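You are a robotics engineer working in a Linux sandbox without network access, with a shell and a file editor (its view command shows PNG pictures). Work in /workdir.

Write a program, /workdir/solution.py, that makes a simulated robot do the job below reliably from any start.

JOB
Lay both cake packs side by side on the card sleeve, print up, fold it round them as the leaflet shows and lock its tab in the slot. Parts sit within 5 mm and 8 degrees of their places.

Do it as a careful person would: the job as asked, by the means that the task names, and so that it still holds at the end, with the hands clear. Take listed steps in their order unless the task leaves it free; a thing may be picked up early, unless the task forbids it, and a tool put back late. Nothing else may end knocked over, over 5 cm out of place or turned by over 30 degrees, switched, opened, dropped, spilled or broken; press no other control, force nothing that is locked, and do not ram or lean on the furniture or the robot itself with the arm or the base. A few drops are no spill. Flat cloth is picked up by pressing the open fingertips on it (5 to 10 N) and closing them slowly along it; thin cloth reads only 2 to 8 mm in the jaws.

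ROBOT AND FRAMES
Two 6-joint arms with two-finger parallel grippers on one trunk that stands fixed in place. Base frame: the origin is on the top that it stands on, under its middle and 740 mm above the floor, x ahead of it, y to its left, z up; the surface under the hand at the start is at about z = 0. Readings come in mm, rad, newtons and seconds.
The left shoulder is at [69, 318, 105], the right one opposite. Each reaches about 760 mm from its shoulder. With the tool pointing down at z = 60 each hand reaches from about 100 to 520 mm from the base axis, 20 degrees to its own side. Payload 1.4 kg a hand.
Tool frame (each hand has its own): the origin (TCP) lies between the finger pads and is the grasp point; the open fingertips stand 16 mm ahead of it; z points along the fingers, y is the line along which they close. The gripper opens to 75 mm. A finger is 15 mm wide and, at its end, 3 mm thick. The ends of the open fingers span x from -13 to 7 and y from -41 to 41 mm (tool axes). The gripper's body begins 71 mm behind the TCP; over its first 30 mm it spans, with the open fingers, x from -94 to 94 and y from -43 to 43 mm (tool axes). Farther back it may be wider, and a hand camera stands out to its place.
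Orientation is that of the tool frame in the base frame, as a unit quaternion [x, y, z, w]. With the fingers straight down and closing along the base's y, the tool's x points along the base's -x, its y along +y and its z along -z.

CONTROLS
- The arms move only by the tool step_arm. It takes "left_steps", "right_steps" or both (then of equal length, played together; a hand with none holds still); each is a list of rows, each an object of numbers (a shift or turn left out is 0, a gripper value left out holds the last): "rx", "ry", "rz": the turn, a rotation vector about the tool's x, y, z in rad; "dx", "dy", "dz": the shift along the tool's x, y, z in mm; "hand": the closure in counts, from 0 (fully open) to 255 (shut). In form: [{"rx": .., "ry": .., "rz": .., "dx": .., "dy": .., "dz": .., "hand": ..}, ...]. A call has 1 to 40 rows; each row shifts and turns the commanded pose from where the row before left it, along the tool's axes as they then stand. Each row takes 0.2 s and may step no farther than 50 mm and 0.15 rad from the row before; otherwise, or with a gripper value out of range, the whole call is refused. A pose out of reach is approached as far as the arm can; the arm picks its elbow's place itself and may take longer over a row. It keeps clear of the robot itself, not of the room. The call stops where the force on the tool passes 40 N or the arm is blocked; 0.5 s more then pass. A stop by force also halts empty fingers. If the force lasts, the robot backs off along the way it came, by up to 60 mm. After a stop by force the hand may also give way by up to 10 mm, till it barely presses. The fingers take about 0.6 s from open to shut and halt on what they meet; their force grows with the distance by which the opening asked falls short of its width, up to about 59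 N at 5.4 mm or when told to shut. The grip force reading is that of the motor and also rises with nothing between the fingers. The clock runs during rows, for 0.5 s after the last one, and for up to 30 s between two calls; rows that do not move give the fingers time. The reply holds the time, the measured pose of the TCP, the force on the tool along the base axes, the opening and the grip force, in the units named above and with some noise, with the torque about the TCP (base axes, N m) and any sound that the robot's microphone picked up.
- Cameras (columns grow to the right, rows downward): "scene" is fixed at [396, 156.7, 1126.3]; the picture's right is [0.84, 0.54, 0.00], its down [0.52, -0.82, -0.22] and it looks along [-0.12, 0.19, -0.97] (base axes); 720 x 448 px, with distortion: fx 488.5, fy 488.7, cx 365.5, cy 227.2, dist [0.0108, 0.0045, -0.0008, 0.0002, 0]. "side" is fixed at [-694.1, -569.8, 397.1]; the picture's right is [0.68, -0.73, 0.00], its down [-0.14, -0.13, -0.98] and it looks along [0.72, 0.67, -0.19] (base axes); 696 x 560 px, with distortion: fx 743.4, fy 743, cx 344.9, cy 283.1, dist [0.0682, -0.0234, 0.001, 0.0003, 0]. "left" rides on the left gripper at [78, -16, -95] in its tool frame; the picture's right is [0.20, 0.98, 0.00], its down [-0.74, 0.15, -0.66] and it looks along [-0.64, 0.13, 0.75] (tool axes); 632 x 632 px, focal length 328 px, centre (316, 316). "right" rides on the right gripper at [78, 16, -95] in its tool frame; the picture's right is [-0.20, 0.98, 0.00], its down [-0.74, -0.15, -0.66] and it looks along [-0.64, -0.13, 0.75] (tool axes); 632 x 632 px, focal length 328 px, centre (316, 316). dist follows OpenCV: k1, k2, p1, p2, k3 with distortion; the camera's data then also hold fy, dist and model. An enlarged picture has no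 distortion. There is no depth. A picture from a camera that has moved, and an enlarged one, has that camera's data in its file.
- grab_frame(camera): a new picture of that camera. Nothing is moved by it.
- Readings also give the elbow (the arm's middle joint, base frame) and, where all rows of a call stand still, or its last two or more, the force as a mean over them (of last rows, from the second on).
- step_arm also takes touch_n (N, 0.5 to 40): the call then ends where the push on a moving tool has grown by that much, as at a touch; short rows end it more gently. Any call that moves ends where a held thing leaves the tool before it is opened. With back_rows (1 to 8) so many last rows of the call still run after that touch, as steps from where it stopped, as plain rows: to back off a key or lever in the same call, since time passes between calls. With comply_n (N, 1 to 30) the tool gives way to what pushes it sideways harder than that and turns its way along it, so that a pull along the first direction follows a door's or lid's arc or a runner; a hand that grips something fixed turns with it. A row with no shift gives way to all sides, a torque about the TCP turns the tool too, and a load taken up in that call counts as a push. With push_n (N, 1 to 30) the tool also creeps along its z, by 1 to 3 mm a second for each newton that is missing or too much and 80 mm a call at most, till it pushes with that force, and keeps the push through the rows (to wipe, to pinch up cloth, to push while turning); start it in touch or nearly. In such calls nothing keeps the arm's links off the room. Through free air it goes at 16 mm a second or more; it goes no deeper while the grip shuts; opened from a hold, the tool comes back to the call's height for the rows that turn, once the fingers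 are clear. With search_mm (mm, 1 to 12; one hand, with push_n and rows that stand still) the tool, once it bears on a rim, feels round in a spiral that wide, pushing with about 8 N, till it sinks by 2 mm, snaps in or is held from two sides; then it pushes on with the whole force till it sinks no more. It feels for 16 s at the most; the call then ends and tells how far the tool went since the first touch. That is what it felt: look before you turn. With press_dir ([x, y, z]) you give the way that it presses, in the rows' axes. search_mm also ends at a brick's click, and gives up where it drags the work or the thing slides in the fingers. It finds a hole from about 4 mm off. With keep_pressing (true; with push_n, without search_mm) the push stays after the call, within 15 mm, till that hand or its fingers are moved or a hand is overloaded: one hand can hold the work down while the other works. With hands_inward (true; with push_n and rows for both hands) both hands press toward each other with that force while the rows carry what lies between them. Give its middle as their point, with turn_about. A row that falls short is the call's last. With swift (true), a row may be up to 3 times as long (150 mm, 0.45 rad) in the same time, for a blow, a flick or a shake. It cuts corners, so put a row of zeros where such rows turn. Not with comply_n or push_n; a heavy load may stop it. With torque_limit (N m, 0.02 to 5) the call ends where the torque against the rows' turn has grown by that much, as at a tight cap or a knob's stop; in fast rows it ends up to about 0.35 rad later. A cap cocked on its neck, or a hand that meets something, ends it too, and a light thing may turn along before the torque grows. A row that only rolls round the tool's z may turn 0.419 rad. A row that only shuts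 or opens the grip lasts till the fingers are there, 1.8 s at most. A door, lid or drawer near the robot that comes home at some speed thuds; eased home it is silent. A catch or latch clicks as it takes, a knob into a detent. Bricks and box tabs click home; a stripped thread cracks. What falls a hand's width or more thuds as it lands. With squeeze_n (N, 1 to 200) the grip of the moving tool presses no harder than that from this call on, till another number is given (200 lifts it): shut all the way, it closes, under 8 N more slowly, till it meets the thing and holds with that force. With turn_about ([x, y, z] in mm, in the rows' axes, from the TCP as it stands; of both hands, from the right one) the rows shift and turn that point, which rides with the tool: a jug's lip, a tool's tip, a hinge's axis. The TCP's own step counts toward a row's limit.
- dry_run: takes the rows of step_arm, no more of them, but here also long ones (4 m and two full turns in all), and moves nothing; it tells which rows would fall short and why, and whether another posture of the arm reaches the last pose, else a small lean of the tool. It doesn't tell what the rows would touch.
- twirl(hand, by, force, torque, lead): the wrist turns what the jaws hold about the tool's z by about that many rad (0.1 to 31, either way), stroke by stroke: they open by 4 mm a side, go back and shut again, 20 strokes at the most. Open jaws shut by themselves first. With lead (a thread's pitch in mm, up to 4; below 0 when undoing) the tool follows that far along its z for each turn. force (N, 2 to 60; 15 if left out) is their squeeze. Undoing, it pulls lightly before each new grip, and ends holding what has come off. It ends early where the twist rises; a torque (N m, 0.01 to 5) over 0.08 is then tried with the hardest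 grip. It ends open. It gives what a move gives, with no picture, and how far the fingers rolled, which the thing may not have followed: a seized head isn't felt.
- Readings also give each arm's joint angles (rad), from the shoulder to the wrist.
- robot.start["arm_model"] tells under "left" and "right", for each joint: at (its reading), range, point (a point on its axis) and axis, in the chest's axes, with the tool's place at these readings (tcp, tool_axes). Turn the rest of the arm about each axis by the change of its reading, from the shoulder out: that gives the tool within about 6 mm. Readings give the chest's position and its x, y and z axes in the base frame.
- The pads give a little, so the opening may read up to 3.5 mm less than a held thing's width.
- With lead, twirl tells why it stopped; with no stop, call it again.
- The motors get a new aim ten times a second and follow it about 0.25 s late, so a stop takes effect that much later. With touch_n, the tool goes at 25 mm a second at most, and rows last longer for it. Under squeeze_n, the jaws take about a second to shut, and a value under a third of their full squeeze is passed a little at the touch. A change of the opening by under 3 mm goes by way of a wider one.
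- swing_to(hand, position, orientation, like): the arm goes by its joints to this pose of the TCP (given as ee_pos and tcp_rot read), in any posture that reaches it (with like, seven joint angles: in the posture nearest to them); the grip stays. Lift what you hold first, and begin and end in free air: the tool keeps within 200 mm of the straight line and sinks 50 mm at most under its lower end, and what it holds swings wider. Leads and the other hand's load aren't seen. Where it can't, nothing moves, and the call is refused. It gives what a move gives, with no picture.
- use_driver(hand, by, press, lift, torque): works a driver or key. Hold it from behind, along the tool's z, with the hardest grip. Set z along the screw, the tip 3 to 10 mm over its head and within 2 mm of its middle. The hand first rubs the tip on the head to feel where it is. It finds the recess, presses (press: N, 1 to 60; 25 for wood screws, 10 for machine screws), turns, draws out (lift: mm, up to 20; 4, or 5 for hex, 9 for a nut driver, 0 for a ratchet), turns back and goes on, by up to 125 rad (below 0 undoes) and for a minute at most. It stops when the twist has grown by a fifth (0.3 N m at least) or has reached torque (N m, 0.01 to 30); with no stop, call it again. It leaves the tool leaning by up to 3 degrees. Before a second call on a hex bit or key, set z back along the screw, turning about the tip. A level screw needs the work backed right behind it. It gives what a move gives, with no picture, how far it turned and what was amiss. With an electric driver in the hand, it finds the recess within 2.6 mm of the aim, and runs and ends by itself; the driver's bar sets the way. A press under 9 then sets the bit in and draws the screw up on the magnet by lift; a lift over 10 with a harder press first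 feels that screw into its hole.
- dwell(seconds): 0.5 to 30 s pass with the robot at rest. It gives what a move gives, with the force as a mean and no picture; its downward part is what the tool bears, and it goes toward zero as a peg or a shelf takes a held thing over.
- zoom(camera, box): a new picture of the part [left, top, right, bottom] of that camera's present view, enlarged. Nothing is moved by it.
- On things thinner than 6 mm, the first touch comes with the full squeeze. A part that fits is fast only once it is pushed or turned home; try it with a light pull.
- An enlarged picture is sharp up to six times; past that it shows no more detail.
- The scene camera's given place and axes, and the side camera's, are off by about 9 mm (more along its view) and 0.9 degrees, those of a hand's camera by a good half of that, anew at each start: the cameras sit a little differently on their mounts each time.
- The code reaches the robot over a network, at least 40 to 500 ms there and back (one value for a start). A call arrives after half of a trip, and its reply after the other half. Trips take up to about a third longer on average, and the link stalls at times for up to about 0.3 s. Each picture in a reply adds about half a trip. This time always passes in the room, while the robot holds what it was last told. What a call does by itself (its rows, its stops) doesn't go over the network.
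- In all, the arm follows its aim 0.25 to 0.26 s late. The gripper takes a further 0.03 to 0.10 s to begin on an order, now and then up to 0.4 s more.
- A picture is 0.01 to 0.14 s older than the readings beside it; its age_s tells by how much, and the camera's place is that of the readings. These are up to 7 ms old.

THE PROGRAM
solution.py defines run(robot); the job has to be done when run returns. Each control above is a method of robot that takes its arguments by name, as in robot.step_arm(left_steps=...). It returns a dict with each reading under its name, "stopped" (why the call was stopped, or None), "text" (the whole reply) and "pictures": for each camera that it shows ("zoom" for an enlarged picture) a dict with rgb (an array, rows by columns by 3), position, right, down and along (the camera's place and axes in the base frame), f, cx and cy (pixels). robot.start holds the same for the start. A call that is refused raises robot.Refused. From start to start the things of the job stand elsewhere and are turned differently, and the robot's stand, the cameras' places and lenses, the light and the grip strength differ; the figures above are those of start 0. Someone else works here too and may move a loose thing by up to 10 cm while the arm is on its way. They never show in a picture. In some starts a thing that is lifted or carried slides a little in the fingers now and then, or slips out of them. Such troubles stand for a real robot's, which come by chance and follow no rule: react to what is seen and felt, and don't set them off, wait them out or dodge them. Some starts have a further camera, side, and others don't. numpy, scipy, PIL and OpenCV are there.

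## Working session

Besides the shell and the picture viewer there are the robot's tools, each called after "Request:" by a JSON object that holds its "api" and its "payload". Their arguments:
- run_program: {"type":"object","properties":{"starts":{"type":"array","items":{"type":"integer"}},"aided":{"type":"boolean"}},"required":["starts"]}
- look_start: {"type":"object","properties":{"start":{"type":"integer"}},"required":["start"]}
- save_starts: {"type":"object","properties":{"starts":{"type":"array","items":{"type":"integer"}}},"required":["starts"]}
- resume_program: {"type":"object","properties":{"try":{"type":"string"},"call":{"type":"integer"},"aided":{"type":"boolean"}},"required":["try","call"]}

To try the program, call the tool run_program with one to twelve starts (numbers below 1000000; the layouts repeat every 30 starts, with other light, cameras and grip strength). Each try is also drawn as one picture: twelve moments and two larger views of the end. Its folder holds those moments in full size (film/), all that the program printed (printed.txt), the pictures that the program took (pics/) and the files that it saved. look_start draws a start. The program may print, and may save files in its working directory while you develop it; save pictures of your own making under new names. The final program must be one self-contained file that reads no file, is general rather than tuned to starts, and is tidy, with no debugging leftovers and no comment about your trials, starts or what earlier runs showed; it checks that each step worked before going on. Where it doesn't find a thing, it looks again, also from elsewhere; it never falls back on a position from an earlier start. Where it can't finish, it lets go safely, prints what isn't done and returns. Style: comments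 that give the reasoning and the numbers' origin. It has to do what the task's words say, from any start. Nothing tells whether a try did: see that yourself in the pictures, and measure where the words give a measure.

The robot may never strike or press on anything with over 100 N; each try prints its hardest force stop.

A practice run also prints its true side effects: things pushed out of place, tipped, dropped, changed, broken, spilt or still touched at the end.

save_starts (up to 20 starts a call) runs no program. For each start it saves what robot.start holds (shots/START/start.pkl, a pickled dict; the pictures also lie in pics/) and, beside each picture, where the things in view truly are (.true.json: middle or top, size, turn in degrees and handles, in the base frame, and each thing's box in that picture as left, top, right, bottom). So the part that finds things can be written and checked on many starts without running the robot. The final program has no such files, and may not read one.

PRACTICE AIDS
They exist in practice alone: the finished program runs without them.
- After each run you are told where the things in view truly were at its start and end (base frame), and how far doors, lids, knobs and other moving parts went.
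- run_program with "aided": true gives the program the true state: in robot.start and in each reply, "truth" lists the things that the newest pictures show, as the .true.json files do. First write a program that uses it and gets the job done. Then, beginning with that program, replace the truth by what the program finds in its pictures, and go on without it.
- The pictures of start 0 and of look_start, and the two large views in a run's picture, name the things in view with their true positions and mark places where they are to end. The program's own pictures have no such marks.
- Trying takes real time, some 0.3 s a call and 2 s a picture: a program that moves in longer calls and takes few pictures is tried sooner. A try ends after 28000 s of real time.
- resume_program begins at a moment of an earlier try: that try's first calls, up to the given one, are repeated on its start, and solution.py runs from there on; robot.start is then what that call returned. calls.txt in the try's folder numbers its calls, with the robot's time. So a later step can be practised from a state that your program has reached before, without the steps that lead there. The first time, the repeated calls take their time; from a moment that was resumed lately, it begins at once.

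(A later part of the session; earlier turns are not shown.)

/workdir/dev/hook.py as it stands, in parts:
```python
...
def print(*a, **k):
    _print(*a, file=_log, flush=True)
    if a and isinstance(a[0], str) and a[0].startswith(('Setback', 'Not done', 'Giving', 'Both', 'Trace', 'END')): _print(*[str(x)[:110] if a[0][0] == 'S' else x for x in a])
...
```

Request:
{"api": "run_program", "payload": {"starts": [210,211,212,213,214,215,216,217,218,219,220,221]}}

```text
start 210: the program ran to its end; ended at 344 s after 179 calls; force stops 0; side effects: none; picture: runs/075_start210/film.png
truly, at the start (base frame, mm): card sleeve middle [189.0, 221.0, 1.0], turned 62.0 degrees; cake pack middle [286.0, 492.0, 20.0], turned 146.0 degrees; cake pack middle [434.0, 553.0, 20.0], turned -165.0 degrees; card sleeve tab wall middle [297.0, 425.0, 8.0], turned to 20.0 degrees (shut 90.0, open 0.0); card sleeve top panel middle [263.0, 360.0, 1.0], turned to -0.0 degrees (shut 90.0, open 0.0); twin pack leaflet middle [430.0, 24.0, 133.0], turned -122.0 degrees; card sleeve side wall middle [228.0, 294.0, 1.0], turned to -0.0 degrees (shut 90.0, open 0.0)
truly, at the end (base frame, mm): card sleeve middle [348.0, 417.0, 1.0], turned 111.0 degrees; cake pack middle [353.0, 403.0, 22.0], turned -159.0 degrees; cake pack middle [334.0, 449.0, 22.0], turned -159.0 degrees; card sleeve tab wall middle [363.0, 376.0, 23.0], turned to 81.8 degrees (shut 90.0, open 0.0); card sleeve top panel middle [343.0, 429.0, 44.0], turned to 96.8 degrees (shut 90.0, open 0.0); card sleeve side wall middle [325.0, 476.0, 23.0], turned to 83.1 degrees (shut 90.0, open 0.0); twin pack leaflet middle [430.0, 24.0, 133.0], turned -122.0 degrees
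truly, parts that move: card sleeve tab wall turns from 90 (shut) to 0 (open) degrees: 20 at the start, 20 to 139.6 on the way, 81.8 at the end; card sleeve top panel turns from 90 (shut) to 0 (open) degrees: -0 at the start, -0.1 to 96.9 on the way, 96.8 at the end; card sleeve side wall turns from 90 (shut) to 0 (open) degrees: -0 at the start, -0 to 95.6 on the way, 83.1 at the end
Both packs are in the sleeve, and its tab is locked.

start 211: the program ran to its end; ended at 459 s after 187 calls; force stops 0; side effects: none; picture: runs/075_start211/film.png
truly, at the start (base frame, mm): card sleeve middle [219.0, 256.0, 1.0], turned -138.0 degrees; cake pack middle [213.0, 436.0, 20.0], turned -75.0 degrees; cake pack middle [415.0, 560.0, 20.0], turned 161.0 degrees; twin pack leaflet middle [342.0, 113.0, 133.0], turned -143.0 degrees; card sleeve side wall middle [158.0, 201.0, 1.0], turned to -0.0 degrees (shut 90.0, open 0.0)
truly, at the end (base frame, mm): card sleeve middle [304.0, 505.0, 1.0], turned 138.0 degrees; cake pack middle [318.0, 491.0, 22.0], turned 48.0 degrees; cake pack middle [281.0, 524.0, 22.0], turned -132.0 degrees; card sleeve side wall middle [259.0, 545.0, 23.0], turned to 90.9 degrees (shut 90.0, open 0.0); card sleeve top panel middle [300.0, 509.0, 45.0], turned to 88.7 degrees (shut 90.0, open 0.0); card sleeve tab wall middle [339.0, 474.0, 24.0], turned to 91.5 degrees (shut 90.0, open 0.0); twin pack leaflet middle [342.0, 113.0, 133.0], turned -143.0 degrees
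truly, parts that move: card sleeve side wall turns from 90 (shut) to 0 (open) degrees: -0 at the start, -0 to 95.6 on the way, 90.9 at the end; card sleeve top panel turns from 90 (shut) to 0 (open) degrees: -0 at the start, -8.8 to 88.7 on the way, 88.7 at the end; card sleeve tab wall turns from 90 (shut) to 0 (open) degrees: 20 at the start, 19.7 to 142.3 on the way, 91.5 at the end
Both packs are in the sleeve, and its tab is locked.

start 212: the program ran to its end; ended at 402 s after 190 calls; force stops 0; side effects: none; picture: runs/075_start212/film.png
truly, at the start (base frame, mm): card sleeve middle [250.0, 296.0, 1.0], turned -127.0 degrees; cake pack middle [483.0, 383.0, 20.0], turned -76.0 degrees; cake pack middle [332.0, 540.0, 20.0], turned 88.0 degrees; twin pack leaflet middle [453.0, 71.0, 133.0], turned -140.0 degrees; card sleeve side wall middle [201.0, 230.0, 1.0], turned to -0.0 degrees (shut 90.0, open 0.0); card sleeve tab wall middle [112.0, 111.0, 8.0], turned to 20.0 degrees (shut 90.0, open 0.0)
truly, at the end (base frame, mm): card sleeve middle [364.0, 415.0, 1.0], turned 116.0 degrees; cake pack middle [372.0, 399.0, 22.0], turned -154.0 degrees; cake pack middle [349.0, 444.0, 22.0], turned -154.0 degrees; card sleeve tab wall middle [384.0, 374.0, 23.0], turned to 86.8 degrees (shut 90.0, open 0.0); card sleeve top panel middle [360.0, 423.0, 44.0], turned to 93.5 degrees (shut 90.0, open 0.0); card sleeve side wall middle [337.0, 470.0, 23.0], turned to 86.4 degrees (shut 90.0, open 0.0); twin pack leaflet middle [453.0, 71.0, 133.0], turned -140.0 degrees
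truly, parts that move: card sleeve side wall turns from 90 (shut) to 0 (open) degrees: -0 at the start, -0 to 92.1 on the way, 86.4 at the end; card sleeve tab wall turns from 90 (shut) to 0 (open) degrees: 20 at the start, 19.5 to 141.7 on the way, 86.8 at the end; card sleeve top panel turns from 90 (shut) to 0 (open) degrees: -0 at the start, -0.1 to 93.5 on the way, 93.5 at the end
Both packs are in the sleeve, and its tab is locked.

start 213: the program ran to its end; ended at 384 s after 198 calls; force stops 0; side effects: none; picture: runs/075_start213/film.png
truly, at the start (base frame, mm): card sleeve middle [201.0, 216.0, 1.0], turned 155.0 degrees; cake pack middle [332.0, 318.0, 20.0], turned 144.0 degrees; cake pack middle [359.0, 499.0, 20.0], turned 102.0 degrees; twin pack leaflet middle [411.0, 16.0, 133.0], turned -137.0 degrees; card sleeve tab wall middle [-10.0, 312.0, 8.0], turned to 20.0 degrees (shut 90.0, open 0.0); card sleeve top panel middle [57.0, 282.0, 1.0], turned to -0.0 degrees (shut 90.0, open 0.0); card sleeve side wall middle [126.0, 251.0, 1.0], turned to -0.0 degrees (shut 90.0, open 0.0)
truly, at the end (base frame, mm): card sleeve middle [399.0, 448.0, 1.0], turned 116.0 degrees; cake pack middle [384.0, 477.0, 22.0], turned -154.0 degrees; cake pack middle [406.0, 431.0, 22.0], turned 26.0 degrees; card sleeve side wall middle [372.0, 504.0, 23.0], turned to 86.9 degrees (shut 90.0, open 0.0); card sleeve top panel middle [395.0, 457.0, 45.0], turned to 92.7 degrees (shut 90.0, open 0.0); twin pack leaflet middle [411.0, 16.0, 133.0], turned -137.0 degrees; card sleeve tab wall middle [418.0, 407.0, 24.0], turned to 86.4 degrees (shut 90.0, open 0.0)
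truly, parts that move: card sleeve tab wall turns from 90 (shut) to 0 (open) degrees: 20 at the start, 19.6 to 141.3 on the way, 86.4 at the end; card sleeve top panel turns from 90 (shut) to 0 (open) degrees: -0 at the start, -0.3 to 92.7 on the way, 92.7 at the end; card sleeve side wall turns from 90 (shut) to 0 (open) degrees: -0 at the start, -0 to 94.1 on the way, 86.9 at the end
Setback: left hand out of reach, approached as far as the arm can: row 4 (row 4: joint 4 at its end (1 is at the shoulder); short by 8.0 mm and 0.0 rad)
Both packs are in the sleeve, and its tab is locked.

start 214: the program ran to its end; ended at 459 s after 240 calls; force stops 0; side effects: none; picture: runs/075_start214/film.png
truly, at the start (base frame, mm): card sleeve middle [164.0, 120.0, 1.0], turned 137.0 degrees; cake pack middle [219.0, 402.0, 20.0], turned 127.0 degrees; cake pack middle [367.0, 496.0, 20.0], turned 102.0 degrees; twin pack leaflet middle [356.0, -5.0, 133.0], turned -129.0 degrees; card sleeve tab wall middle [-4.0, 278.0, 8.0], turned to 20.0 degrees (shut 90.0, open 0.0); card sleeve top panel middle [50.0, 228.0, 1.0], turned to -0.0 degrees (shut 90.0, open 0.0); card sleeve side wall middle [104.0, 176.0, 1.0], turned to -0.0 degrees (shut 90.0, open 0.0)
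truly, at the end (base frame, mm): card sleeve middle [446.0, 484.0, 1.0], turned 119.0 degrees; cake pack middle [456.0, 470.0, 22.0], turned -151.0 degrees; cake pack middle [428.0, 512.0, 22.0], turned 29.0 degrees; card sleeve side wall middle [416.0, 538.0, 23.0], turned to 85.2 degrees (shut 90.0, open 0.0); card sleeve top panel middle [440.0, 493.0, 44.0], turned to 94.6 degrees (shut 90.0, open 0.0); twin pack leaflet middle [356.0, -5.0, 133.0], turned -129.0 degrees; card sleeve tab wall middle [467.0, 445.0, 23.0], turned to 86.4 degrees (shut 90.0, open 0.0)
truly, parts that move: card sleeve tab wall turns from 90 (shut) to 0 (open) degrees: 20 at the start, 19.9 to 141.5 on the way, 86.4 at the end; card sleeve top panel turns from 90 (shut) to 0 (open) degrees: -0 at the start, -0.4 to 94.6 on the way, 94.6 at the end; card sleeve side wall turns from 90 (shut) to 0 (open) degrees: -0 at the start, -0 to 92 on the way, 85.2 at the end
Both packs are in the sleeve, and its tab is locked.

start 215: the program ran to its end; ended at 463 s after 183 calls; force stops 0; side effects: none; picture: runs/075_start215/film.png
truly, at the start (base frame, mm): card sleeve middle [158.0, -167.0, 1.0], turned -158.0 degrees; cake pack middle [213.0, -332.0, 20.0], turned 93.0 degrees; cake pack middle [-4.0, -537.0, 20.0], turned -65.0 degrees; card sleeve side wall middle [81.0, -197.0, 1.0], turned to -0.0 degrees (shut 90.0, open 0.0); card sleeve top panel middle [11.0, -225.0, 1.0], turned to -0.0 degrees (shut 90.0, open 0.0)
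truly, at the end (base frame, mm): card sleeve middle [161.0, -627.0, 1.0], turned -164.0 degrees; cake pack middle [179.0, -623.0, 22.0], turned 106.0 degrees; cake pack middle [130.0, -636.0, 22.0], turned -74.0 degrees; card sleeve tab wall middle [204.0, -615.0, 23.0], turned to 88.2 degrees (shut 90.0, open 0.0); card sleeve top panel middle [152.0, -629.0, 45.0], turned to 92.5 degrees (shut 90.0, open 0.0)
truly, parts that move: card sleeve side wall turns from 90 (shut) to 0 (open) degrees: -0 at the start, -0 to 94 on the way, 87.4 at the end; card sleeve top panel turns from 90 (shut) to 0 (open) degrees: -0 at the start, -0 to 92.5 on the way, 92.5 at the end; card sleeve tab wall turns from 90 (shut) to 0 (open) degrees: 20 at the start, 19.6 to 142.5 on the way, 88.2 at the end
Setback: right hand out of reach, approached as far as the arm can: row 17 (row 17: the arm would meet the robot's body; short by 12.0 mm and 0.035 rad)
Both packs are in the sleeve, and its tab is locked.

start 216: the program ran to its end; ended at 514 s after 273 calls; force stops 0; side effects: none; picture: runs/075_start216/film.png
truly, at the start (base frame, mm): card sleeve middle [128.0, 173.0, 1.0], turned 151.0 degrees; cake pack middle [243.0, 302.0, 20.0], turned 51.0 degrees; cake pack middle [396.0, 431.0, 20.0], turned 111.0 degrees; twin pack leaflet middle [428.0, 34.0, 133.0], turned -130.0 degrees; card sleeve top panel middle [-10.0, 249.0, 1.0], turned to -0.0 degrees (shut 90.0, open 0.0); card sleeve tab wall middle [-75.0, 285.0, 8.0], turned to 20.0 degrees (shut 90.0, open 0.0); card sleeve side wall middle [55.0, 213.0, 1.0], turned to -0.0 degrees (shut 90.0, open 0.0)
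truly, at the end (base frame, mm): card sleeve middle [436.0, 505.0, 1.0], turned 126.0 degrees; cake pack middle [447.0, 490.0, 22.0], turned 36.0 degrees; cake pack middle [416.0, 530.0, 22.0], turned -144.0 degrees; card sleeve side wall middle [400.0, 555.0, 23.0], turned to 88.0 degrees (shut 90.0, open 0.0); card sleeve top panel middle [431.0, 512.0, 45.0], turned to 91.9 degrees (shut 90.0, open 0.0); twin pack leaflet middle [428.0, 34.0, 133.0], turned -130.0 degrees; card sleeve tab wall middle [462.0, 469.0, 23.0], turned to 89.5 degrees (shut 90.0, open 0.0)
truly, parts that move: card sleeve top panel turns from 90 (shut) to 0 (open) degrees: -0 at the start, -0.4 to 91.9 on the way, 91.9 at the end; card sleeve tab wall turns from 90 (shut) to 0 (open) degrees: 20 at the start, 19.3 to 141 on the way, 89.5 at the end; card sleeve side wall turns from 90 (shut) to 0 (open) degrees: -0 at the start, -0 to 95.4 on the way, 88 at the end
Both packs are in the sleeve, and its tab is locked.

start 217: the program ran to its end; ended at 427 s after 197 calls; force stops 0; side effects: none; picture: runs/075_start217/film.png
truly, at the start (base frame, mm): card sleeve middle [228.0, 298.0, 1.0], turned -139.0 degrees; cake pack middle [355.0, 376.0, 20.0], turned -132.0 degrees; cake pack middle [304.0, 477.0, 20.0], turned 171.0 degrees; card sleeve side wall middle [166.0, 244.0, 1.0], turned to -0.0 degrees (shut 90.0, open 0.0); card sleeve top panel middle [109.0, 194.0, 1.0], turned to -0.0 degrees (shut 90.0, open 0.0); twin pack leaflet middle [455.0, 112.0, 133.0], turned -140.0 degrees; card sleeve tab wall middle [54.0, 146.0, 8.0], turned to 20.0 degrees (shut 90.0, open 0.0)
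truly, at the end (base frame, mm): card sleeve middle [446.0, 503.0, 1.0], turned 126.0 degrees; cake pack middle [426.0, 530.0, 22.0], turned -143.0 degrees; cake pack middle [457.0, 489.0, 22.0], turned -143.0 degrees; card sleeve side wall middle [410.0, 553.0, 23.0], turned to 86.2 degrees (shut 90.0, open 0.0); card sleeve top panel middle [440.0, 511.0, 44.0], turned to 93.7 degrees (shut 90.0, open 0.0); card sleeve tab wall middle [473.0, 467.0, 23.0], turned to 86.3 degrees (shut 90.0, open 0.0); twin pack leaflet middle [455.0, 112.0, 133.0], turned -140.0 degrees
truly, parts that move: card sleeve side wall turns from 90 (shut) to 0 (open) degrees: -0 at the start, -0.2 to 94.6 on the way, 86.2 at the end; card sleeve top panel turns from 90 (shut) to 0 (open) degrees: -0 at the start, -0.1 to 93.7 on the way, 93.7 at the end; card sleeve tab wall turns from 90 (shut) to 0 (open) degrees: 20 at the start, 19.5 to 140.7 on the way, 86.3 at the end
Both packs are in the sleeve, and its tab is locked.

start 218: the program ran to its end; ended at 445 s after 217 calls; force stops 0; side effects: none; picture: runs/075_start218/film.png
truly, at the start (base frame, mm): card sleeve middle [200.0, 241.0, 1.0], turned -107.0 degrees; cake pack middle [395.0, 307.0, 20.0], turned 55.0 degrees; cake pack middle [434.0, 450.0, 20.0], turned 152.0 degrees; card sleeve tab wall middle [132.0, 20.0, 8.0], turned to 20.0 degrees (shut 90.0, open 0.0); twin pack leaflet middle [438.0, 64.0, 133.0], turned -147.0 degrees; card sleeve side wall middle [176.0, 162.0, 1.0], turned to -0.0 degrees (shut 90.0, open 0.0); card sleeve top panel middle [153.0, 90.0, 1.0], turned to -0.0 degrees (shut 90.0, open 0.0)
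truly, at the end (base frame, mm): card sleeve middle [415.0, 483.0, 1.0], turned 132.0 degrees; cake pack middle [394.0, 508.0, 22.0], turned 42.0 degrees; cake pack middle [428.0, 470.0, 22.0], turned -138.0 degrees; card sleeve top panel middle [409.0, 490.0, 45.0], turned to 93.2 degrees (shut 90.0, open 0.0); card sleeve tab wall middle [445.0, 450.0, 23.0], turned to 88.0 degrees (shut 90.0, open 0.0); card sleeve side wall middle [374.0, 529.0, 23.0], turned to 86.6 degrees (shut 90.0, open 0.0); twin pack leaflet middle [438.0, 64.0, 133.0], turned -147.0 degrees
truly, parts that move: card sleeve tab wall turns from 90 (shut) to 0 (open) degrees: 20 at the start, 19.5 to 141.8 on the way, 88 at the end; card sleeve side wall turns from 90 (shut) to 0 (open) degrees: -0 at the start, -0 to 95.7 on the way, 86.6 at the end; card sleeve top panel turns from 90 (shut) to 0 (open) degrees: -0 at the start, -0.3 to 93.2 on the way, 93.2 at the end
Setback: the hand cannot reach that far
Both packs are in the sleeve, and its tab is locked.

start 219: the program ran to its end; ended at 336 s after 179 calls; force stops 0; side effects: none; picture: runs/075_start219/film.png
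truly, at the start (base frame, mm): card sleeve middle [246.0, 214.0, 1.0], turned 110.0 degrees; cake pack middle [336.0, 496.0, 20.0], turned -83.0 degrees; cake pack middle [422.0, 401.0, 20.0], turned 33.0 degrees; card sleeve tab wall middle [167.0, 431.0, 8.0], turned to 20.0 degrees (shut 90.0, open 0.0); card sleeve top panel middle [192.0, 362.0, 1.0], turned to -0.0 degrees (shut 90.0, open 0.0); card sleeve side wall middle [218.0, 292.0, 1.0], turned to -0.0 degrees (shut 90.0, open 0.0); twin pack leaflet middle [456.0, 87.0, 133.0], turned -135.0 degrees
truly, at the end (base frame, mm): card sleeve middle [378.0, 423.0, 1.0], turned 115.0 degrees; cake pack middle [387.0, 406.0, 22.0], turned -155.0 degrees; cake pack middle [367.0, 452.0, 22.0], turned -155.0 degrees; twin pack leaflet middle [456.0, 87.0, 133.0], turned -135.0 degrees; card sleeve tab wall middle [397.0, 381.0, 23.0], turned to 89.4 degrees (shut 90.0, open 0.0); card sleeve top panel middle [375.0, 430.0, 44.0], turned to 91.0 degrees (shut 90.0, open 0.0); card sleeve side wall middle [352.0, 478.0, 23.0], turned to 88.9 degrees (shut 90.0, open 0.0)
truly, parts that move: card sleeve tab wall turns from 90 (shut) to 0 (open) degrees: 20 at the start, 19.9 to 140.5 on the way, 89.4 at the end; card sleeve top panel turns from 90 (shut) to 0 (open) degrees: -0 at the start, -0.1 to 91 on the way, 91 at the end; card sleeve side wall turns from 90 (shut) to 0 (open) degrees: -0 at the start, -0 to 95.6 on the way, 88.9 at the end
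Both packs are in the sleeve, and its tab is locked.

start 220: the program ran to its end; ended at 400 s after 205 calls; force stops 0; side effects: none; picture: runs/075_start220/film.png
truly, at the start (base frame, mm): card sleeve middle [264.0, 242.0, 1.0], turned -121.0 degrees; cake pack middle [182.0, 392.0, 20.0], turned 175.0 degrees; cake pack middle [377.0, 577.0, 20.0], turned 57.0 degrees; twin pack leaflet middle [372.0, 39.0, 133.0], turned -122.0 degrees; card sleeve tab wall middle [145.0, 44.0, 8.0], turned to 20.0 degrees (shut 90.0, open 0.0); card sleeve top panel middle [183.0, 107.0, 1.0], turned to -0.0 degrees (shut 90.0, open 0.0)
truly, at the end (base frame, mm): card sleeve middle [445.0, 533.0, 1.0], turned 132.0 degrees; cake pack middle [459.0, 519.0, 22.0], turned -138.0 degrees; cake pack middle [425.0, 556.0, 22.0], turned 42.0 degrees; card sleeve top panel middle [440.0, 538.0, 44.0], turned to 91.0 degrees (shut 90.0, open 0.0); card sleeve tab wall middle [476.0, 499.0, 23.0], turned to 90.2 degrees (shut 90.0, open 0.0); card sleeve side wall middle [404.0, 578.0, 23.0], turned to 88.9 degrees (shut 90.0, open 0.0); twin pack leaflet middle [372.0, 39.0, 133.0], turned -122.0 degrees
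truly, parts that move: card sleeve tab wall turns from 90 (shut) to 0 (open) degrees: 20 at the start, 19.7 to 140.8 on the way, 90.2 at the end; card sleeve top panel turns from 90 (shut) to 0 (open) degrees: -0 at the start, -0.1 to 91 on the way, 91 at the end; card sleeve side wall turns from 90 (shut) to 0 (open) degrees: -0 at the start, -0 to 95.6 on the way, 88.9 at the end
Both packs are in the sleeve, and its tab is locked.

start 221: the program ran to its end; ended at 438 s after 230 calls; force stops 0; side effects: none; picture: runs/075_start221/film.png
truly, at the start (base frame, mm): card sleeve middle [201.0, 391.0, 1.0], turned -87.0 degrees; cake pack middle [434.0, 418.0, 20.0], turned 125.0 degrees; cake pack middle [571.0, 410.0, 20.0], turned -53.0 degrees; card sleeve side wall middle [205.0, 309.0, 1.0], turned to -0.0 degrees (shut 90.0, open 0.0); twin pack leaflet middle [324.0, 27.0, 133.0], turned -130.0 degrees; card sleeve top panel middle [209.0, 233.0, 1.0], turned to -0.0 degrees (shut 90.0, open 0.0); card sleeve tab wall middle [212.0, 160.0, 8.0], turned to 20.0 degrees (shut 90.0, open 0.0)
truly, at the end (base frame, mm): card sleeve middle [434.0, 505.0, 1.0], turned 122.0 degrees; cake pack middle [417.0, 531.0, 22.0], turned -148.0 degrees; cake pack middle [444.0, 489.0, 22.0], turned -148.0 degrees; card sleeve tab wall middle [459.0, 466.0, 23.0], turned to 87.3 degrees (shut 90.0, open 0.0); card sleeve top panel middle [430.0, 512.0, 44.0], turned to 91.6 degrees (shut 90.0, open 0.0); card sleeve side wall middle [402.0, 557.0, 23.0], turned to 88.3 degrees (shut 90.0, open 0.0); twin pack leaflet middle [324.0, 27.0, 133.0], turned -130.0 degrees
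truly, parts that move: card sleeve side wall turns from 90 (shut) to 0 (open) degrees: -0 at the start, -0 to 94.9 on the way, 88.3 at the end; card sleeve top panel turns from 90 (shut) to 0 (open) degrees: -0 at the start, -0.3 to 91.6 on the way, 91.6 at the end; card sleeve tab wall turns from 90 (shut) to 0 (open) degrees: 20 at the start, 19.5 to 142 on the way, 87.3 at the end
Both packs are in the sleeve, and its tab is locked.
```

```bash
cd /workdir; cp solution.py bak/final_075.py; cp -r src bak/src_075; ls runs/075_start210; for s in 114 116 112 110 104 115; do echo == $s; grep "dbg square \[[012]\]\|dbg tab\|dbg missed\|< tuck\|heard" runs/074_start$s/log.txt | cut -c1-240 | sed 's/FNone//; s/ T\[\([^]]*\)\]/ T[\1]/; s/,22\/[0-9]*//g; s/dbg //' ; done
```

```text
calls.txt
film
film.png
pics
printed.txt
solution.py
== 114
220 square [0] true [-71.6  23.3] B[-2.8  0.2 56.3] A[-2.8  0.2 56.3] w0.0 miss1.1  T[447 506 120] f[95, 76, 68] P(-19.2,0.7) P(31.2,-1.9)
223 square [1] true [-71.7  24. ] B[-64.4  -1.3  75.8] A[-0.4 -1.4 59.5] w66.1 miss1.4  T[447 506 120] f[95, 76, 68] P(-19.2,0.7) P(31.2,-1.9)
229 tab [-51.9  11.1 -46.2] true [-51.7  10.3] B[-54.2   2.5  24. ] A[-5.8  2.  54.4] w57.1 miss3.5  T[447 506 120] f[90, 85, 88] P(-19.2,0.7) P(31.2,-1.9)
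231 tab [-49.7   7.8 -46.2] true [-49.5   7.2] B[-51.9  -0.3  22.1] A[-8.5 -0.3 52.8] w53.1 miss2.4  T[447 506 120] f[88, 88, 88] P(-19.2,0.7) P(31.2,-1.9)
233 tab [-46.8   5.3 -46.2] true [-46.5   4.7] B[-50.1  -0.4  22.2] A[-11.6  -0.6  51.3] w48.2 miss3.4  T[447 506 120] f[89, 89, 91] P(-19.2,0.7) P(31.2,-1.9)
235 missed [-44.7] true [-48.1   1.8] B[-50.3   0.3  16.9] A[-9.9 -0.3 48.1] w51.0 miss2.5  T[446 506 120] f[82, 97, 81] P(-15.3,-0.4) P(34.3,-2.5)
237 tab [-48.    5.3 -44.7] true [-47.7   4.5] B[-49.3   2.2  20.5] A[-9.5  1.5 51.5] w50.5 miss2.1  T[446 506 120] f[82, 96, 82] P(-15.3,-0.4) P(34.3,-2.5)
239 tab [-46.6   7.9 -44.7] true [-46.3   7.1] B[-48.6   1.1  21.5] A[-10.9   0.6  52.4] w48.7 miss1.8  T[446 506 120] f[82, 95, 85] P(-15.3,-0.4) P(34.3,-2.5)
241 tab [-47.2   4.9 -44.7] true [-46.7   4.2] B[-48.8  -0.2  20.8] A[-14.2  -0.6  50.6] w45.6 miss3.6  T[446 506 120] f[82, 96, 84] P(-15.3,-0.4) P(34.3,-2.5)
243 tab [-45.3   4.5 -44.7] true [-44.8   4. ] B[-47.7   1.2  19.9] A[-13.9   0.6  50.8] w45.8 miss2.7  T[446 506 120] f[82, 96, 86] P(-15.3,-0.4) P(34.3,-2.5)
245 missed [-45.7] true [-45.3   2. ] B[-48.2   0.6  17.8] A[-15.1   0.4  48.5] w45.2 miss2.2  T[446 508 120] f[83, 96, 86] P(-15.6,0.9) P(34.0,-1.1)
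247 tab [-46.1   3.4 -45.7] true [-45.6   2.4] B[-49.5   2.9  18.9] A[-16.7   2.4  49.6] w44.9 miss3.5  T[446 508 120] f[83, 96, 85] P(-15.6,0.9) P(34.0,-1.1)
    248 heard: click
248 < tuck_in B[-50.3   2.7  16.2] A[-17.    2.1  46.6] w45.1 miss4.1 F[-1.9, -0.1, 2.5] T[446 508 120] f[84, 96, 82] P(-15.6,0.9) P(34.0,-1.1)
== 116
193 square [0] true [-73.3  22.8] B[-2.2 -1.5 56.9] A[-2.2 -1.5 56.9] w0.0 miss1.6  T[349 439 115] f[95, 77, 65] P(-18.8,-0.1) P(31.4,-1.4)
196 square [1] true [-73.3  22.4] B[-62.4  -1.9  75.3] A[ 1.7 -1.3 59.3] w66.1 miss0.6  T[349 439 115] f[95, 77, 65] P(-18.8,-0.1) P(31.4,-1.4)
202 tab [-53.4  14.5 -46.2] true [-53.  14.] B[-54.8   0.9  25.8] A[-6.5  0.6 56.6] w57.3 miss2.3  T[349 439 115] f[88, 86, 85] P(-18.8,-0.1) P(31.4,-1.4)
204 tab [-51.4   5.1 -46.2] true [-50.9   3.8] B[-51.6  -0.6  20.2] A[-9.2 -0.8 50.5] w52.2 miss1.8  T[349 439 115] f[88, 91, 83] P(-18.8,-0.1) P(31.4,-1.4)
206 tab [-50.9   5.  -46.2] true [-50.6   4.4] B[-51.8   0.7  20.4] A[-13.2   0.5  51.2] w49.4 miss1.8  T[348 441 114] f[84, 94, 80] P(-15.6,-0.7) P(34.5,-1.1)
208 tab [-47.6   3.6 -46.2] true [-47.4   2.8] B[-47.8   0.2  20.6] A[-14.1   0.3  50.9] w45.4 miss1.5  T[348 441 114] f[83, 96, 83] P(-15.6,-0.7) P(34.5,-1.1)
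210 tab [-47.8   3.5 -46.2] true [-47.2   2.9] B[-49.5   0.3  19.7] A[-16.2   0.3  50.6] w45.4 miss2.4  T[348 441 114] f[83, 96, 83] P(-15.6,-0.7) P(34.5,-1.1)
212 tab [-45.9   4.5 -46.2] true [-45.6   4.1] B[-47.9  -0.6  21. ] A[-17.   -0.7  51.5] w43.5 miss2.2  T[348 441 114] f[83, 95, 86] P(-14.7,-1.1) P(34.5,-1.1)
    213 heard: click
213 < tuck_in B[-47.3  -0.2  17.4] A[-16.2  -0.3  48. ] w43.7 miss1.5 F[1.8, 0.1, 3.2] T[348 441 114] f[84, 96, 84] P(-14.7,-1.1) P(34.5,-1.1)
== 112
165 square [0] true [-67.3  20.5] B[-0.9 -1.4 57.5] A[-0.9 -1.4 57.5] w0.0 miss1.8  T[380 396 113] f[90, 82, 68] P(35.3,1.3) P(-16.5,-0.6)
168 square [1] true [-67.1  21.8] B[-62.   -1.2  75.3] A[ 1.8 -0.9 59.7] w65.7 miss2.4  T[380 396 113] f[90, 82, 68] P(35.3,1.3) P(-16.5,-0.6)
170 square [2] true [-67.6  21.8] B[-63.2  -1.4  75.3] A[ 0.6 -1.1 59.7] w65.7 miss2.6  T[380 396 113] f[90, 82, 68] P(35.3,1.3) P(-16.5,-0.6)
176 tab [-52.8  18.1 -46.2] true [-52.2  17.6] B[-54.5  -2.1  28.2] A[-8.  -2.2 59. ] w55.8 miss2.1  T[380 396 113] f[85, 87, 84] P(35.3,1.3) P(-16.5,-0.6)
178 tab [-48.5   2.2 -46.2] true [-47.7   2. ] B[-50.   -1.8  18.4] A[-8.6 -2.  49.5] w51.8 miss1.7  T[380 396 113] f[85, 94, 84] P(35.3,1.3) P(-16.5,-0.6)
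180 tab [-49.8   7.1 -46.2] true [-49.    6.8] B[-50.8  -2.1  21.7] A[-9.4 -2.2 52.8] w51.8 miss1.1  T[380 396 113] f[84, 93, 83] P(35.3,1.3) P(-16.5,-0.6)
182 tab [-48.    6.6 -46.2] true [-47.3   6.2] B[-49.   -2.7  22.7] A[-12.6  -2.8  52.2] w46.9 miss1.6  T[380 396 113] f[82, 95, 84] P(35.3,1.3) P(-15.6,-1.0)
184 tab [-48.2   6.7 -46.2] true [-47.4   6.4] B[-49.4  -3.   21.6] A[-12.6  -3.2  52.2] w47.9 miss2.1  T[380 396 113] f[82, 95, 84] P(35.3,1.3) P(-15.6,-1.0)
186 tab [-46.5   5.1 -46.2] true [-45.8   4.6] B[-48.1  -2.6  21. ] A[-13.6  -2.8  51.2] w45.9 miss2.1  T[380 396 113] f[83, 95, 86] P(35.3,1.3) P(-15.6,-1.0)
    187 heard: click
187 < tuck_in B[-48.9  -1.5  16.6] A[-14.2  -1.8  47.1] w46.2 miss2.4 F[1.1, 0.3, 2.7] T[380 396 113] f[83, 96, 84] P(35.3,1.3) P(-14.7,-1.4)
== 110
152 square [0] true [-61.6  22. ] B[-2.7 -1.2 57.6] A[-2.7 -1.2 57.6] w0.0 miss1.7  T[372 440 119] f[83, 88, 69] P(34.5,0.3) P(-19.7,-0.5)
155 square [1] true [-60.5  21.7] B[-62.   -2.7  75.4] A[ 1.3 -1.5 59.6] w65.3 miss1.7  T[372 440 119] f[81, 90, 69] P(34.5,0.3) P(-19.7,-0.5)
157 square [2] true [-62.4  19.1] B[-69.7  -4.7  74.3] A[-6.4 -3.5 58.5] w65.3 miss3.3  T[372 440 119] f[84, 88, 69] P(34.5,0.3) P(-19.7,-0.5)
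163 tab [-54.1  12.5 -46.2] true [-53.3  12.1] B[-54.   -0.8  25.1] A[-13.9  -1.1  55.6] w50.4 miss2.4  T[372 440 119] f[84, 91, 80] P(34.5,0.3) P(-18.8,-1.0)
165 tab [-50.9   6.3 -46.2] true [-50.1   6. ] B[-51.7  -1.1  20.9] A[-16.9  -1.3  51.8] w46.5 miss2.3  T[372 440 119] f[84, 94, 81] P(34.5,0.3) P(-16.6,-1.1)
167 tab [-48.3   6.7 -46.2] true [-47.6   6.4] B[-49.7  -0.   21.1] A[-19.1  -0.1  52.3] w43.7 miss2.6  T[372 440 119] f[82, 95, 84] P(34.5,0.3) P(-15.2,-0.7)
169 tab [-45.9   4.9 -46.2] true [-45.1   4.8] B[-47.9  -0.1  19.8] A[-19.2  -0.2  51.3] w42.6 miss1.7  T[372 440 119] f[82, 95, 86] P(34.5,0.3) P(-15.2,-0.7)
    170 heard: click
170 < tuck_in B[-48.1   0.3  15.6] A[-19.2   0.1  47.1] w42.8 miss2.2 F[0.2, -1.0, 2.6] T[372 440 119] f[83, 97, 84] P(34.5,0.3) P(-15.2,-0.7)
== 104
195 square [0] true [-72.7  24.5] B[-1.7 -0.7 57.6] A[-1.7 -0.7 57.6] w0.0 miss1.3  T[399 451 130] f[95, 76, 66] P(-19.2,0.4) P(31.2,-0.1)
198 square [1] true [-72.7  23.1] B[-64.   -0.7  74.1] A[ 0.2 -0.6 58.4] w66.1 miss1.1  T[399 451 130] f[95, 76, 66] P(-19.2,0.4) P(31.2,-0.1)
204 tab [-50.5  14.1 -46.2] true [-50.7  14.2] B[-53.2   1.6  26.4] A[-4.9  1.5 57. ] w57.1 miss2.2  T[399 451 130] f[88, 84, 89] P(-19.2,0.4) P(31.2,-0.1)
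206 tab [-47.6   7.2 -46.2] true [-47.7   7.4] B[-50.5   0.7  22.1] A[-6.1  0.8 53.2] w54.2 miss2.3  T[399 451 130] f[88, 88, 90] P(-19.2,0.4) P(31.2,-0.1)
208 tab [-47.3   4.7 -46.2] true [-47.    4.5] B[-50.1   0.1  20.1] A[-6.9  0.2 51.3] w53.3 miss1.9  T[399 451 130] f[88, 90, 89] P(-18.4,-0.2) P(31.2,-0.1)
210 tab [-47.3   3.7 -46.2] true [-46.8   3.4] B[-49.9   0.1  20.1] A[-7.6  0.2 50.9] w52.4 miss2.0  T[399 451 130] f[88, 91, 89] P(-18.4,-0.2) P(31.2,-0.1)
212 tab [-47.1   3.6 -46.2] true [-46.6   3.6] B[-49.4  -0.4  20.1] A[-8.2 -0.2 51. ] w51.5 miss2.4  T[399 452 130] f[88, 91, 89] P(-18.6,1.2) P(30.5,0.5)
214 tab [-47.2   3.9 -46.2] true [-46.7   3.6] B[-49.5  -0.6  20.2] A[-8.2 -0.5 51. ] w51.5 miss2.8  T[399 452 130] f[88, 91, 89] P(-18.6,1.2) P(30.5,0.5)
216 tab [-45.7   3.8 -46.2] true [-45.1   3.5] B[-48.2  -1.5  20.3] A[-9.4 -1.6 50.6] w49.3 miss2.0  T[399 452 130] f[87, 92, 90] P(-15.7,1.5) P(34.7,0.9)
    217 heard: click
217 < tuck_in B[-49.8  -0.8  17.4] A[-10.5  -0.8  47.9] w49.7 miss3.3 F[4.0, -0.2, 3.7] T[399 452 130] f[87, 93, 88] P(-15.7,1.5) P(34.7,0.9)
== 115
227 square [0] true [-71.9  21.5] B[-2.  -0.6 56.1] A[-2.  -0.6 56.1] w0.0 miss1.3  T[362 470 122] f[94, 78, 66] P(-20.2,-0.3) P(31.6,1.5)
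230 square [1] true [-71.1  17.4] B[-61.5  -0.5  73.4] A[ 1.9  0.1 57.1] w65.5 miss2.3  T[362 470 122] f[94, 80, 66] P(-20.2,-0.3) P(31.6,1.5)
236 tab [-53.8  10.  -46.2] true [-53.5   9.1] B[-54.7   2.2  23.7] A[-6.1  1.6 54.3] w57.5 miss3.3  T[362 470 122] f[88, 88, 82] P(-20.2,-0.3) P(31.6,1.5)
238 tab [-49.8   3.9 -46.2] true [-49.5   3.2] B[-51.3   2.4  20.2] A[-7.6  1.8 51.2] w53.6 miss3.2  T[362 470 122] f[88, 90, 86] P(-20.2,-0.3) P(31.6,1.5)
240 tab [-47.6   3.4 -46.2] true [-47.5   2.9] B[-50.    2.9  19.8] A[-9.8  2.3 50.5] w50.6 miss4.0  T[362 470 122] f[87, 92, 87] P(-18.9,-0.0) P(31.6,1.5)
    241 heard: click
242 tab [-45.9   1.1 -46.2] true [-45.3   0.7] B[-55.7   3.4  24.3] A[-24.7   2.7  49.2] w39.8 miss2.7  T[355 481 123] f[87, 93, 89] P(-15.8,-0.5) P(34.4,1.5)
242 < tuck_in B[-55.7   3.4  24.3] A[-24.7   2.7  49.2] w39.8 miss2.7  T[355 481 123] f[87, 93, 89] P(-15.8,-0.5) P(34.4,1.5)
```

```bash
cd /workdir; head -c 1500 runs/074_start115/calls.txt; echo; sed -n '236,246p' runs/074_start115/calls.txt | cut -c1-600; ls runs/074_start115 | grep -v "^see\|^ov" ; sed -n '/^236 see\|^235 /,/^243 /p' runs/074_start115/log.txt | cut -c1-250 | head -40
```

```text
1 6.6 s step_arm
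2 7.4 s swing_to
3 7.5 s grab_frame
4 22.5 s step_arm
5 25.5 s step_arm
6 25.6 s grab_frame
7 31.6 s step_arm
8 31.7 s grab_frame
9 38.8 s step_arm
10 38.9 s grab_frame
11 45.6 s step_arm
12 45.7 s grab_frame
13 68.3 s step_arm
14 68.4 s grab_frame
15 70.0 s step_arm
16 71.5 s step_arm
17 74.1 s step_arm
18 75.3 s step_arm
19 80.5 s step_arm
20 80.6 s grab_frame
21 81.9 s step_arm
22 82.8 s step_arm
23 84.0 s step_arm
24 84.8 s step_arm
25 85.6 s step_arm
26 86.4 s step_arm
27 87.6 s step_arm
28 88.8 s step_arm
29 90.7 s step_arm
30 90.8 s grab_frame
31 99.5 s step_arm
32 99.7 s grab_frame
33 100.9 s step_arm
34 102.3 s step_arm
35 105.2 s step_arm
36 106.6 s step_arm
37 113.4 s step_arm
38 113.5 s grab_frame
39 115.0 s step_arm
40 115.8 s step_arm
41 117.0 s step_arm
42 117.8 s step_arm
43 119.1 s step_arm
44 120.3 s step_arm
45 122.1 s step_arm
46 122.2 s grab_frame
47 135.5 s step_arm
48 135.6 s grab_frame
49 137.2 s step_arm
50 138.1 s step_arm
51 139.5 s step_arm
52 140.3 s step_arm
53 147.4 s step_arm
54 149.2 s step_arm
55 152.8 s step_arm
56 152.9 s grab_frame
57 161.8 s step_arm
58 161.9 s grab_frame
59 166.5 s step_arm
60 166.6 s grab_frame
61 168.0 s step_arm
62 169.4 s step_arm
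63 170.3 s step_arm
64 177.5 s step_arm
65 179.3 s step_arm
66 182.0 s step_arm
67 182.1 s grab_frame
68 187.3 s step_arm
69 187.4 s grab_frame
70 189.5 s step_arm
71 190.9 s step_arm
72 191.8 s step_arm
73 198.6 s step_arm
74 200.5 s step_arm
75 202.5 s step_arm
76 202.6 s
236 514.4 s grab_frame
237 516.0 s step_arm
238 516.1 s grab_frame
239 517.5 s step_arm
240 517.6 s grab_frame
241 519.4 s step_arm
242 519.5 s grab_frame
243 522.1 s step_arm
244 524.1 s step_arm
245 526.7 s step_arm
246 526.8 s grab_frame
calls.txt
ck012_bring_sleeve.pkl
ck122_lay_packs.pkl
ck163_lay_packs.pkl
ck184_snug_packs.pkl
ck195_lock.pkl
ck223_push_over.pkl
ck235_tuck_in.pkl
film
film.png
lag.pkl
log.txt
pics
printed.txt
solution.py
235 > tuck_in [870s]
236 see hand [0, 1, 2] ok[0, 1, 2] no[] [103  21  29]/[106  22  30] 0.4s jump[-1.3  0.9  1. ] B[361 465 123] f[87 88 82] P(-19.3,-0.9,22/88) P(32.5,0.7,22/90)
        T[362 470 122] f[88, 88, 82] P(-20.2,-0.3,22/88) P(31.6,1.5,22/90)
236 dbg tab [-53.8  10.  -46.2] true [-53.5   9.1] B[-54.7   2.2  23.7] A[-6.1  1.6 54.3] w57.5 miss3.3 FNone T[362 470 122] f[88, 88, 82] P(-20.2,-0.3,22/88) P(31.6,1.5,22/90)
238 see hand [0, 1, 2] ok[0, 1, 2] no[] [100  19  30]/[102  20  30] 0.3s jump[0.1 0.  0.1] B[361 465 123] f[88 91 85] P(-18.7,-1.1,22/89) P(32.7,0.5,22/90)
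        T[362 470 122] f[88, 90, 86] P(-20.2,-0.3,22/89) P(31.6,1.5,22/90)
238 dbg tab [-49.8   3.9 -46.2] true [-49.5   3.2] B[-51.3   2.4  20.2] A[-7.6  1.8 51.2] w53.6 miss3.2 FNone T[362 470 122] f[88, 90, 86] P(-20.2,-0.3,22/89) P(31.6,1.5,22/90)
240 see hand [0, 1, 2] ok[0, 1, 2] no[] [99 19 29]/[101  20  29] 0.3s jump[ 0.2  0.1 -0. ] B[362 465 123] f[87 92 87] P(-18.2,-1.1,22/89) P(32.6,0.5,22/90)
        T[362 470 122] f[87, 92, 87] P(-18.9,-0.0,22/90) P(31.6,1.5,22/90)
240 dbg tab [-47.6   3.4 -46.2] true [-47.5   2.9] B[-50.    2.9  19.8] A[-9.8  2.3 50.5] w50.6 miss4.0 FNone T[362 470 122] f[87, 92, 87] P(-18.9,-0.0,22/90) P(31.6,1.5,22/90)
    241 heard: click
242 see hand [0, 1, 2] ok[0, 1, 2] no[] [104  17  29]/[105  18  29] 0.5s jump[-9.9  1.3  0. ] B[357 473 124] f[86 93 87] P(-15.7,-1.2,22/89) P(34.8,0.7,22/90)
        T[355 481 123] f[87, 93, 89] P(-15.8,-0.5,22/90) P(34.4,1.5,22/90)
242 dbg tab [-45.9   1.1 -46.2] true [-45.3   0.7] B[-55.7   3.4  24.3] A[-24.7   2.7  49.2] w39.8 miss2.7 FNone T[355 481 123] f[87, 93, 89] P(-15.8,-0.5,22/90) P(34.4,1.5,22/90)
242 < tuck_in B[-55.7   3.4  24.3] A[-24.7   2.7  49.2] w39.8 miss2.7 FNone T[355 481 123] f[87, 93, 89] P(-15.8,-0.5,22/90) P(34.4,1.5,22/90)
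244 > see_folds [885s]
245 travel miss 1.3 lag [-1.5  7.5 -9.   2.1 -6.9 -5.2] head [-1  1 -1  1 -1 -1] err [-0.4  0.8 -0.3 -3.5 -3.6 -4.2]
246 see hand [0, 1, 2] ok[0, 1, 2] no[] [140  26  42]/[145  33  42] 0.8s jump[-6.2 -1.5  0.9] B[355 475 124] f[87 93 88] P(-15.5,-0.8,22/90) P(34.5,1.0,22/90)
        T[355 482 123] f[87, 93, 89] P(-15.3,0.4,22/90) P(34.4,1.5,22/90)
246 < see_folds B[-94.4  36.7  72.4] A[-31.7   1.3  92.7] w74.8 miss1.3 FNone T[355 482 123] f[87, 93, 89] P(-15.3,0.4,22/90) P(34.4,1.5,22/90)
246 < lock B[-94.4  36.7  72.4] A[-31.7   1.3  92.7] w74.8 miss1.3 FNone T[355 482 123] f[87, 93, 89] P(-15.3,0.4,22/90) P(34.4,1.5,22/90)
247 travel miss 2.8 lag [  1.  -10.2  -5.8   1.   -2.1   3. ] head [ 1 -1 -1  1 -1  1] err [-3.7 -9.1  3.4 -4.9  1.5 -2.8]
Both packs are in the sleeve, and its tab is locked.
END 247 calls 891s T[355 482 123] f[87, 93, 89] P(-15.3,0.4,22/90) P(34.4,1.5,22/90) | B[355 475 124] f[87 93 88] P(-15.5,-0.8,22/90) P(34.5,1.0,22/90)
```

```bash
cd /workdir; cat > dev/nips.py <<'EOF'
import sys,re,numpy as np
rows=[]
for d in sys.argv[1:]:
    try: L=open(d+'/log.txt').read().split('\n')
    except: continue
    times={int(l.split()[0]):float(l.split()[1]) for l in open(d+'/calls.txt') if l[0].isdigit()}
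    prev=None; asked=None
    for l in L:
        if '> tuck_in' in l: prev=None; asked=None
        if 'dbg missed' in l: prev=None
        m=re.match(r'(\d+) dbg tab \[([^\]]*)\] true \[([^\]]*)\].* w([\d.]+) .*f\[([^\]]*)\](.*)',l)
        if not m: continue
        n=int(m[1]); x,z,aim=map(float,m[2].split()); tx,tz=map(float,m[3].split()); w=float(m[4]); f=list(map(int,m[5].split(',')))
        far=min(float(v) for v in re.findall(r'P\((-?[\d.]+),',m[6]))
        if asked is None: asked=57.1 if w>56.4 else w
        if prev and prev['ch'] is not None:
            rows.append((d[-3:],prev['ch'],w-asked,times[n-1]-times[n-2],f[0]-prev['f'],far-prev['far'],tx-prev['tx'],prev['tz']))
        ch=None
        if not(z<7.5 and abs(aim-x)<.8) and z>=2.7:
            nw=np.clip(asked-np.clip((aim-x)/1.4,-4,4),42,66); ch=nw-asked; asked=nw
        prev=dict(ch=ch,f=f[0],far=far,tx=tx,tz=tz)
R=np.array([r[1:] for r in rows])
for lo,hi in [(-4.1,-3.3),(-3.3,-2.7),(-2.7,-2),(-2,-1.3),(-1.3,-.6),(-.6,0.3),(.3,5)]:
    k=(R[:,0]>=lo)&(R[:,0]<hi)
    if k.any(): print(lo,hi,k.sum(),'read-asked',np.round([R[k,1].mean(),R[k,1].min(),R[k,1].max()],1),'time %.2f'%R[k,2].mean(),'dside',np.round([R[k,3].mean(),R[k,3].min()],1),'dfar',np.round([R[k,4].mean(),R[k,4].max()],1),'dtab',np.round([R[k,5].mean(),R[k,5].std()],1))
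for r in rows:
    if r[2]<-1.2 or r[4]<=-3: print(r[0],np.round(r[1:],1))
EOF
python3 dev/nips.py runs/06[4-9]_* runs/07[0-4]_*
```

```text
-4.1 -3.3 50 read-asked [ 0.  -1.9  9.1] time 2.12 dside [ 0.2 -4. ] dfar [0.6 3.2] dtab [3.4 1.2]
-3.3 -2.7 15 read-asked [ 0.2 -0.8  5.6] time 2.11 dside [ 0.2 -2. ] dfar [0.1 1.3] dtab [2.4 0.9]
-2.7 -2 18 read-asked [ 0.2 -2.5 11.6] time 1.95 dside [-0.4 -3. ] dfar [0.3 1.3] dtab [1.8 1. ]
-2 -1.3 43 read-asked [ 1.9 -9.4 20.2] time 1.92 dside [-0.3 -3. ] dfar [0.2 3.6] dtab [1.  1.3]
-1.3 -0.6 42 read-asked [-0.2 -9.7  5.4] time 1.77 dside [-0.3 -3. ] dfar [0.3 3.1] dtab [0.6 1. ]
-0.6 0.3 7 read-asked [13.8  0.1 20.2] time 1.56 dside [-0.1 -2. ] dfar [0.5 3.6] dtab [-0.3  1.2]
t76 [-3.9 -1.6  2.1 -1.   1.3  4.1 13.1]
t78 [-1.4 -2.8  1.8  0.   0.   2.3  5.9]
t87 [-1.4 -2.3  2.4 -1.   1.4 -0.6  4.7]
t88 [-4.  -1.8  2.9 -3.   0.7  4.3 12.9]
t88 [-1.5 -1.3  2.   0.   0.  -0.1  6.8]
t88 [-0.9 -0.1  2.2 -3.   0.  -1.   3.2]
t88 [-1.3 -1.8  2.2 -2.   0.   1.1  4.3]
t94 [-3.7 -1.4  1.9  1.   0.   3.2  8.7]
t95 [-4.  -1.5  2.9  0.   2.1  5.3 15.1]
t96 [-1.7 -1.2  2.2  0.   0.   3.   4.3]
t93 [-0.6 -1.2  2.2 -2.   0.   0.3  4.7]
t93 [-1.8 -9.4  2.2  1.   0.   2.8  2.4]
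t93 [-3.7 -1.8  2.3 -1.   0.   3.  13.8]
t93 [-1.6 -1.4  2.1 -3.   0.   2.1  3.4]
101 [-3.6 -1.9  2.1 -1.   0.   3.6  6.2]
102 [-1.6 -1.3  1.8  0.   0.   1.1  4.4]
103 [-2.3 -2.5  2.  -2.   0.6  2.4  5.5]
107 [-4.  -1.3  2.8  0.   0.5  3.5 11.9]
t99 [-2.4 -2.4  2.  -3.   0.   3.5  5.9]
103 [-1.9 -2.   1.7  0.   0.   3.6  3.9]
106 [-3.4 -1.2  1.9 -1.   0.   4.7  7.7]
112 [-2.6 -2.3  2.1 -2.   0.9  1.7  6.8]
114 [-2.5 -2.4  2.5  1.   0.   3.   7.2]
114 [-1.4 -1.3  2.1  0.   0.  -0.4  7.1]
115 [-1.  -9.7  1.8  0.   3.1  2.2  2.9]
116 [-3.7  0.   2.1 -4.   3.2  0.3  3.8]
```

```bash
cd /workdir; cat > solution.py <<'EOF'
def run(robot):
    def c(w): return int(round(255 * (1 - w / 75)))
    def step(rows, **o):
        r = robot.step_arm(left_steps=rows, **o); return r['left_grip_width'], r['time_s']
    for sq in (200, 5):
        out = []
        w = 60.0; _, t = step([{'hand': c(w)}, {}, {}], squeeze_n=sq)
        for i, d in enumerate([-4, -1, -2.5, -1.5, -0.6, -3.3, -1, -2, 1, -1]):
            w += d
            a, t1 = step([{'hand': c(w), 'dz': 0.5 * (-1) ** i}])
            b, t2 = step([{}])
            out.append(f'{d}:{a - w:+.1f}/{b - w:+.1f}({t1 - t:.1f}s,{t2 - t1:.1f}s)'); t = t2
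        print(sq, ' '.join(out))
EOF
grep -h "dbg tab\|heard\|< tuck" $(ls -d runs/*_start93 | sed 's/$/\/log.txt/') | cut -c1-200 | sed 's/FNone//; s/,22\/[0-9]*//g; s/dbg //' | grep -B2 -A3 "w3[0-9]\.\|w4[01]\." | head -20
```

```text
231 tab [-48.7   2.9 -46.2] true [-48.3   2.4] B[-48.8  -0.4  18.8] A[-9.4 -0.4 49.7] w50.1 miss2.4  T[393 399 113] f[82, 97, 81] P(-14.8,0.9) P(35.5,-0.9)
    232 heard: click
233 tab [-46.2   1.  -46.2] true [-45.5   0.9] B[-51.5  -1.4  23.6] A[-21.5  -1.   49. ] w39.3 miss4.3  T[390 408 113] f[83, 96, 85] P(-14.8,0.9) P(35.1,-1.8)
233 < tuck_in B[-51.5  -1.4  23.6] A[-21.5  -1.   49. ] w39.3 miss4.3  T[390 408 113] f[83, 96, 85] P(-14.8,0.9) P(35.1,-1.8)
229 tab [-51.4  14.7 -46.2] true [-51.   13.8] B[-51.6  -0.4  26.3] A[-3.4 -0.5 56.6] w57.0 miss1.4  T[393 402 114] f[88, 85, 88] P(-18.9,1.8) P(31.4,-0.8)
231 tab [-48.5   5.6 -46.2] true [-48.    4.6] B[-50.9  -0.3  22. ] A[-8.5 -0.4 51.5] w51.6 miss2.4  T[393 402 114] f[87, 90, 87] P(-18.9,1.8) P(31.4,-0.8)
233 tab [-49.2   6.1 -46.2] true [-48.7   5.1] B[-50.4   0.7  21.5] A[-8.7  0.5 51.9] w51.6 miss2.3  T[393 402 114] f[86, 91, 86] P(-18.9,1.8) P(31.4,-0.8)
```

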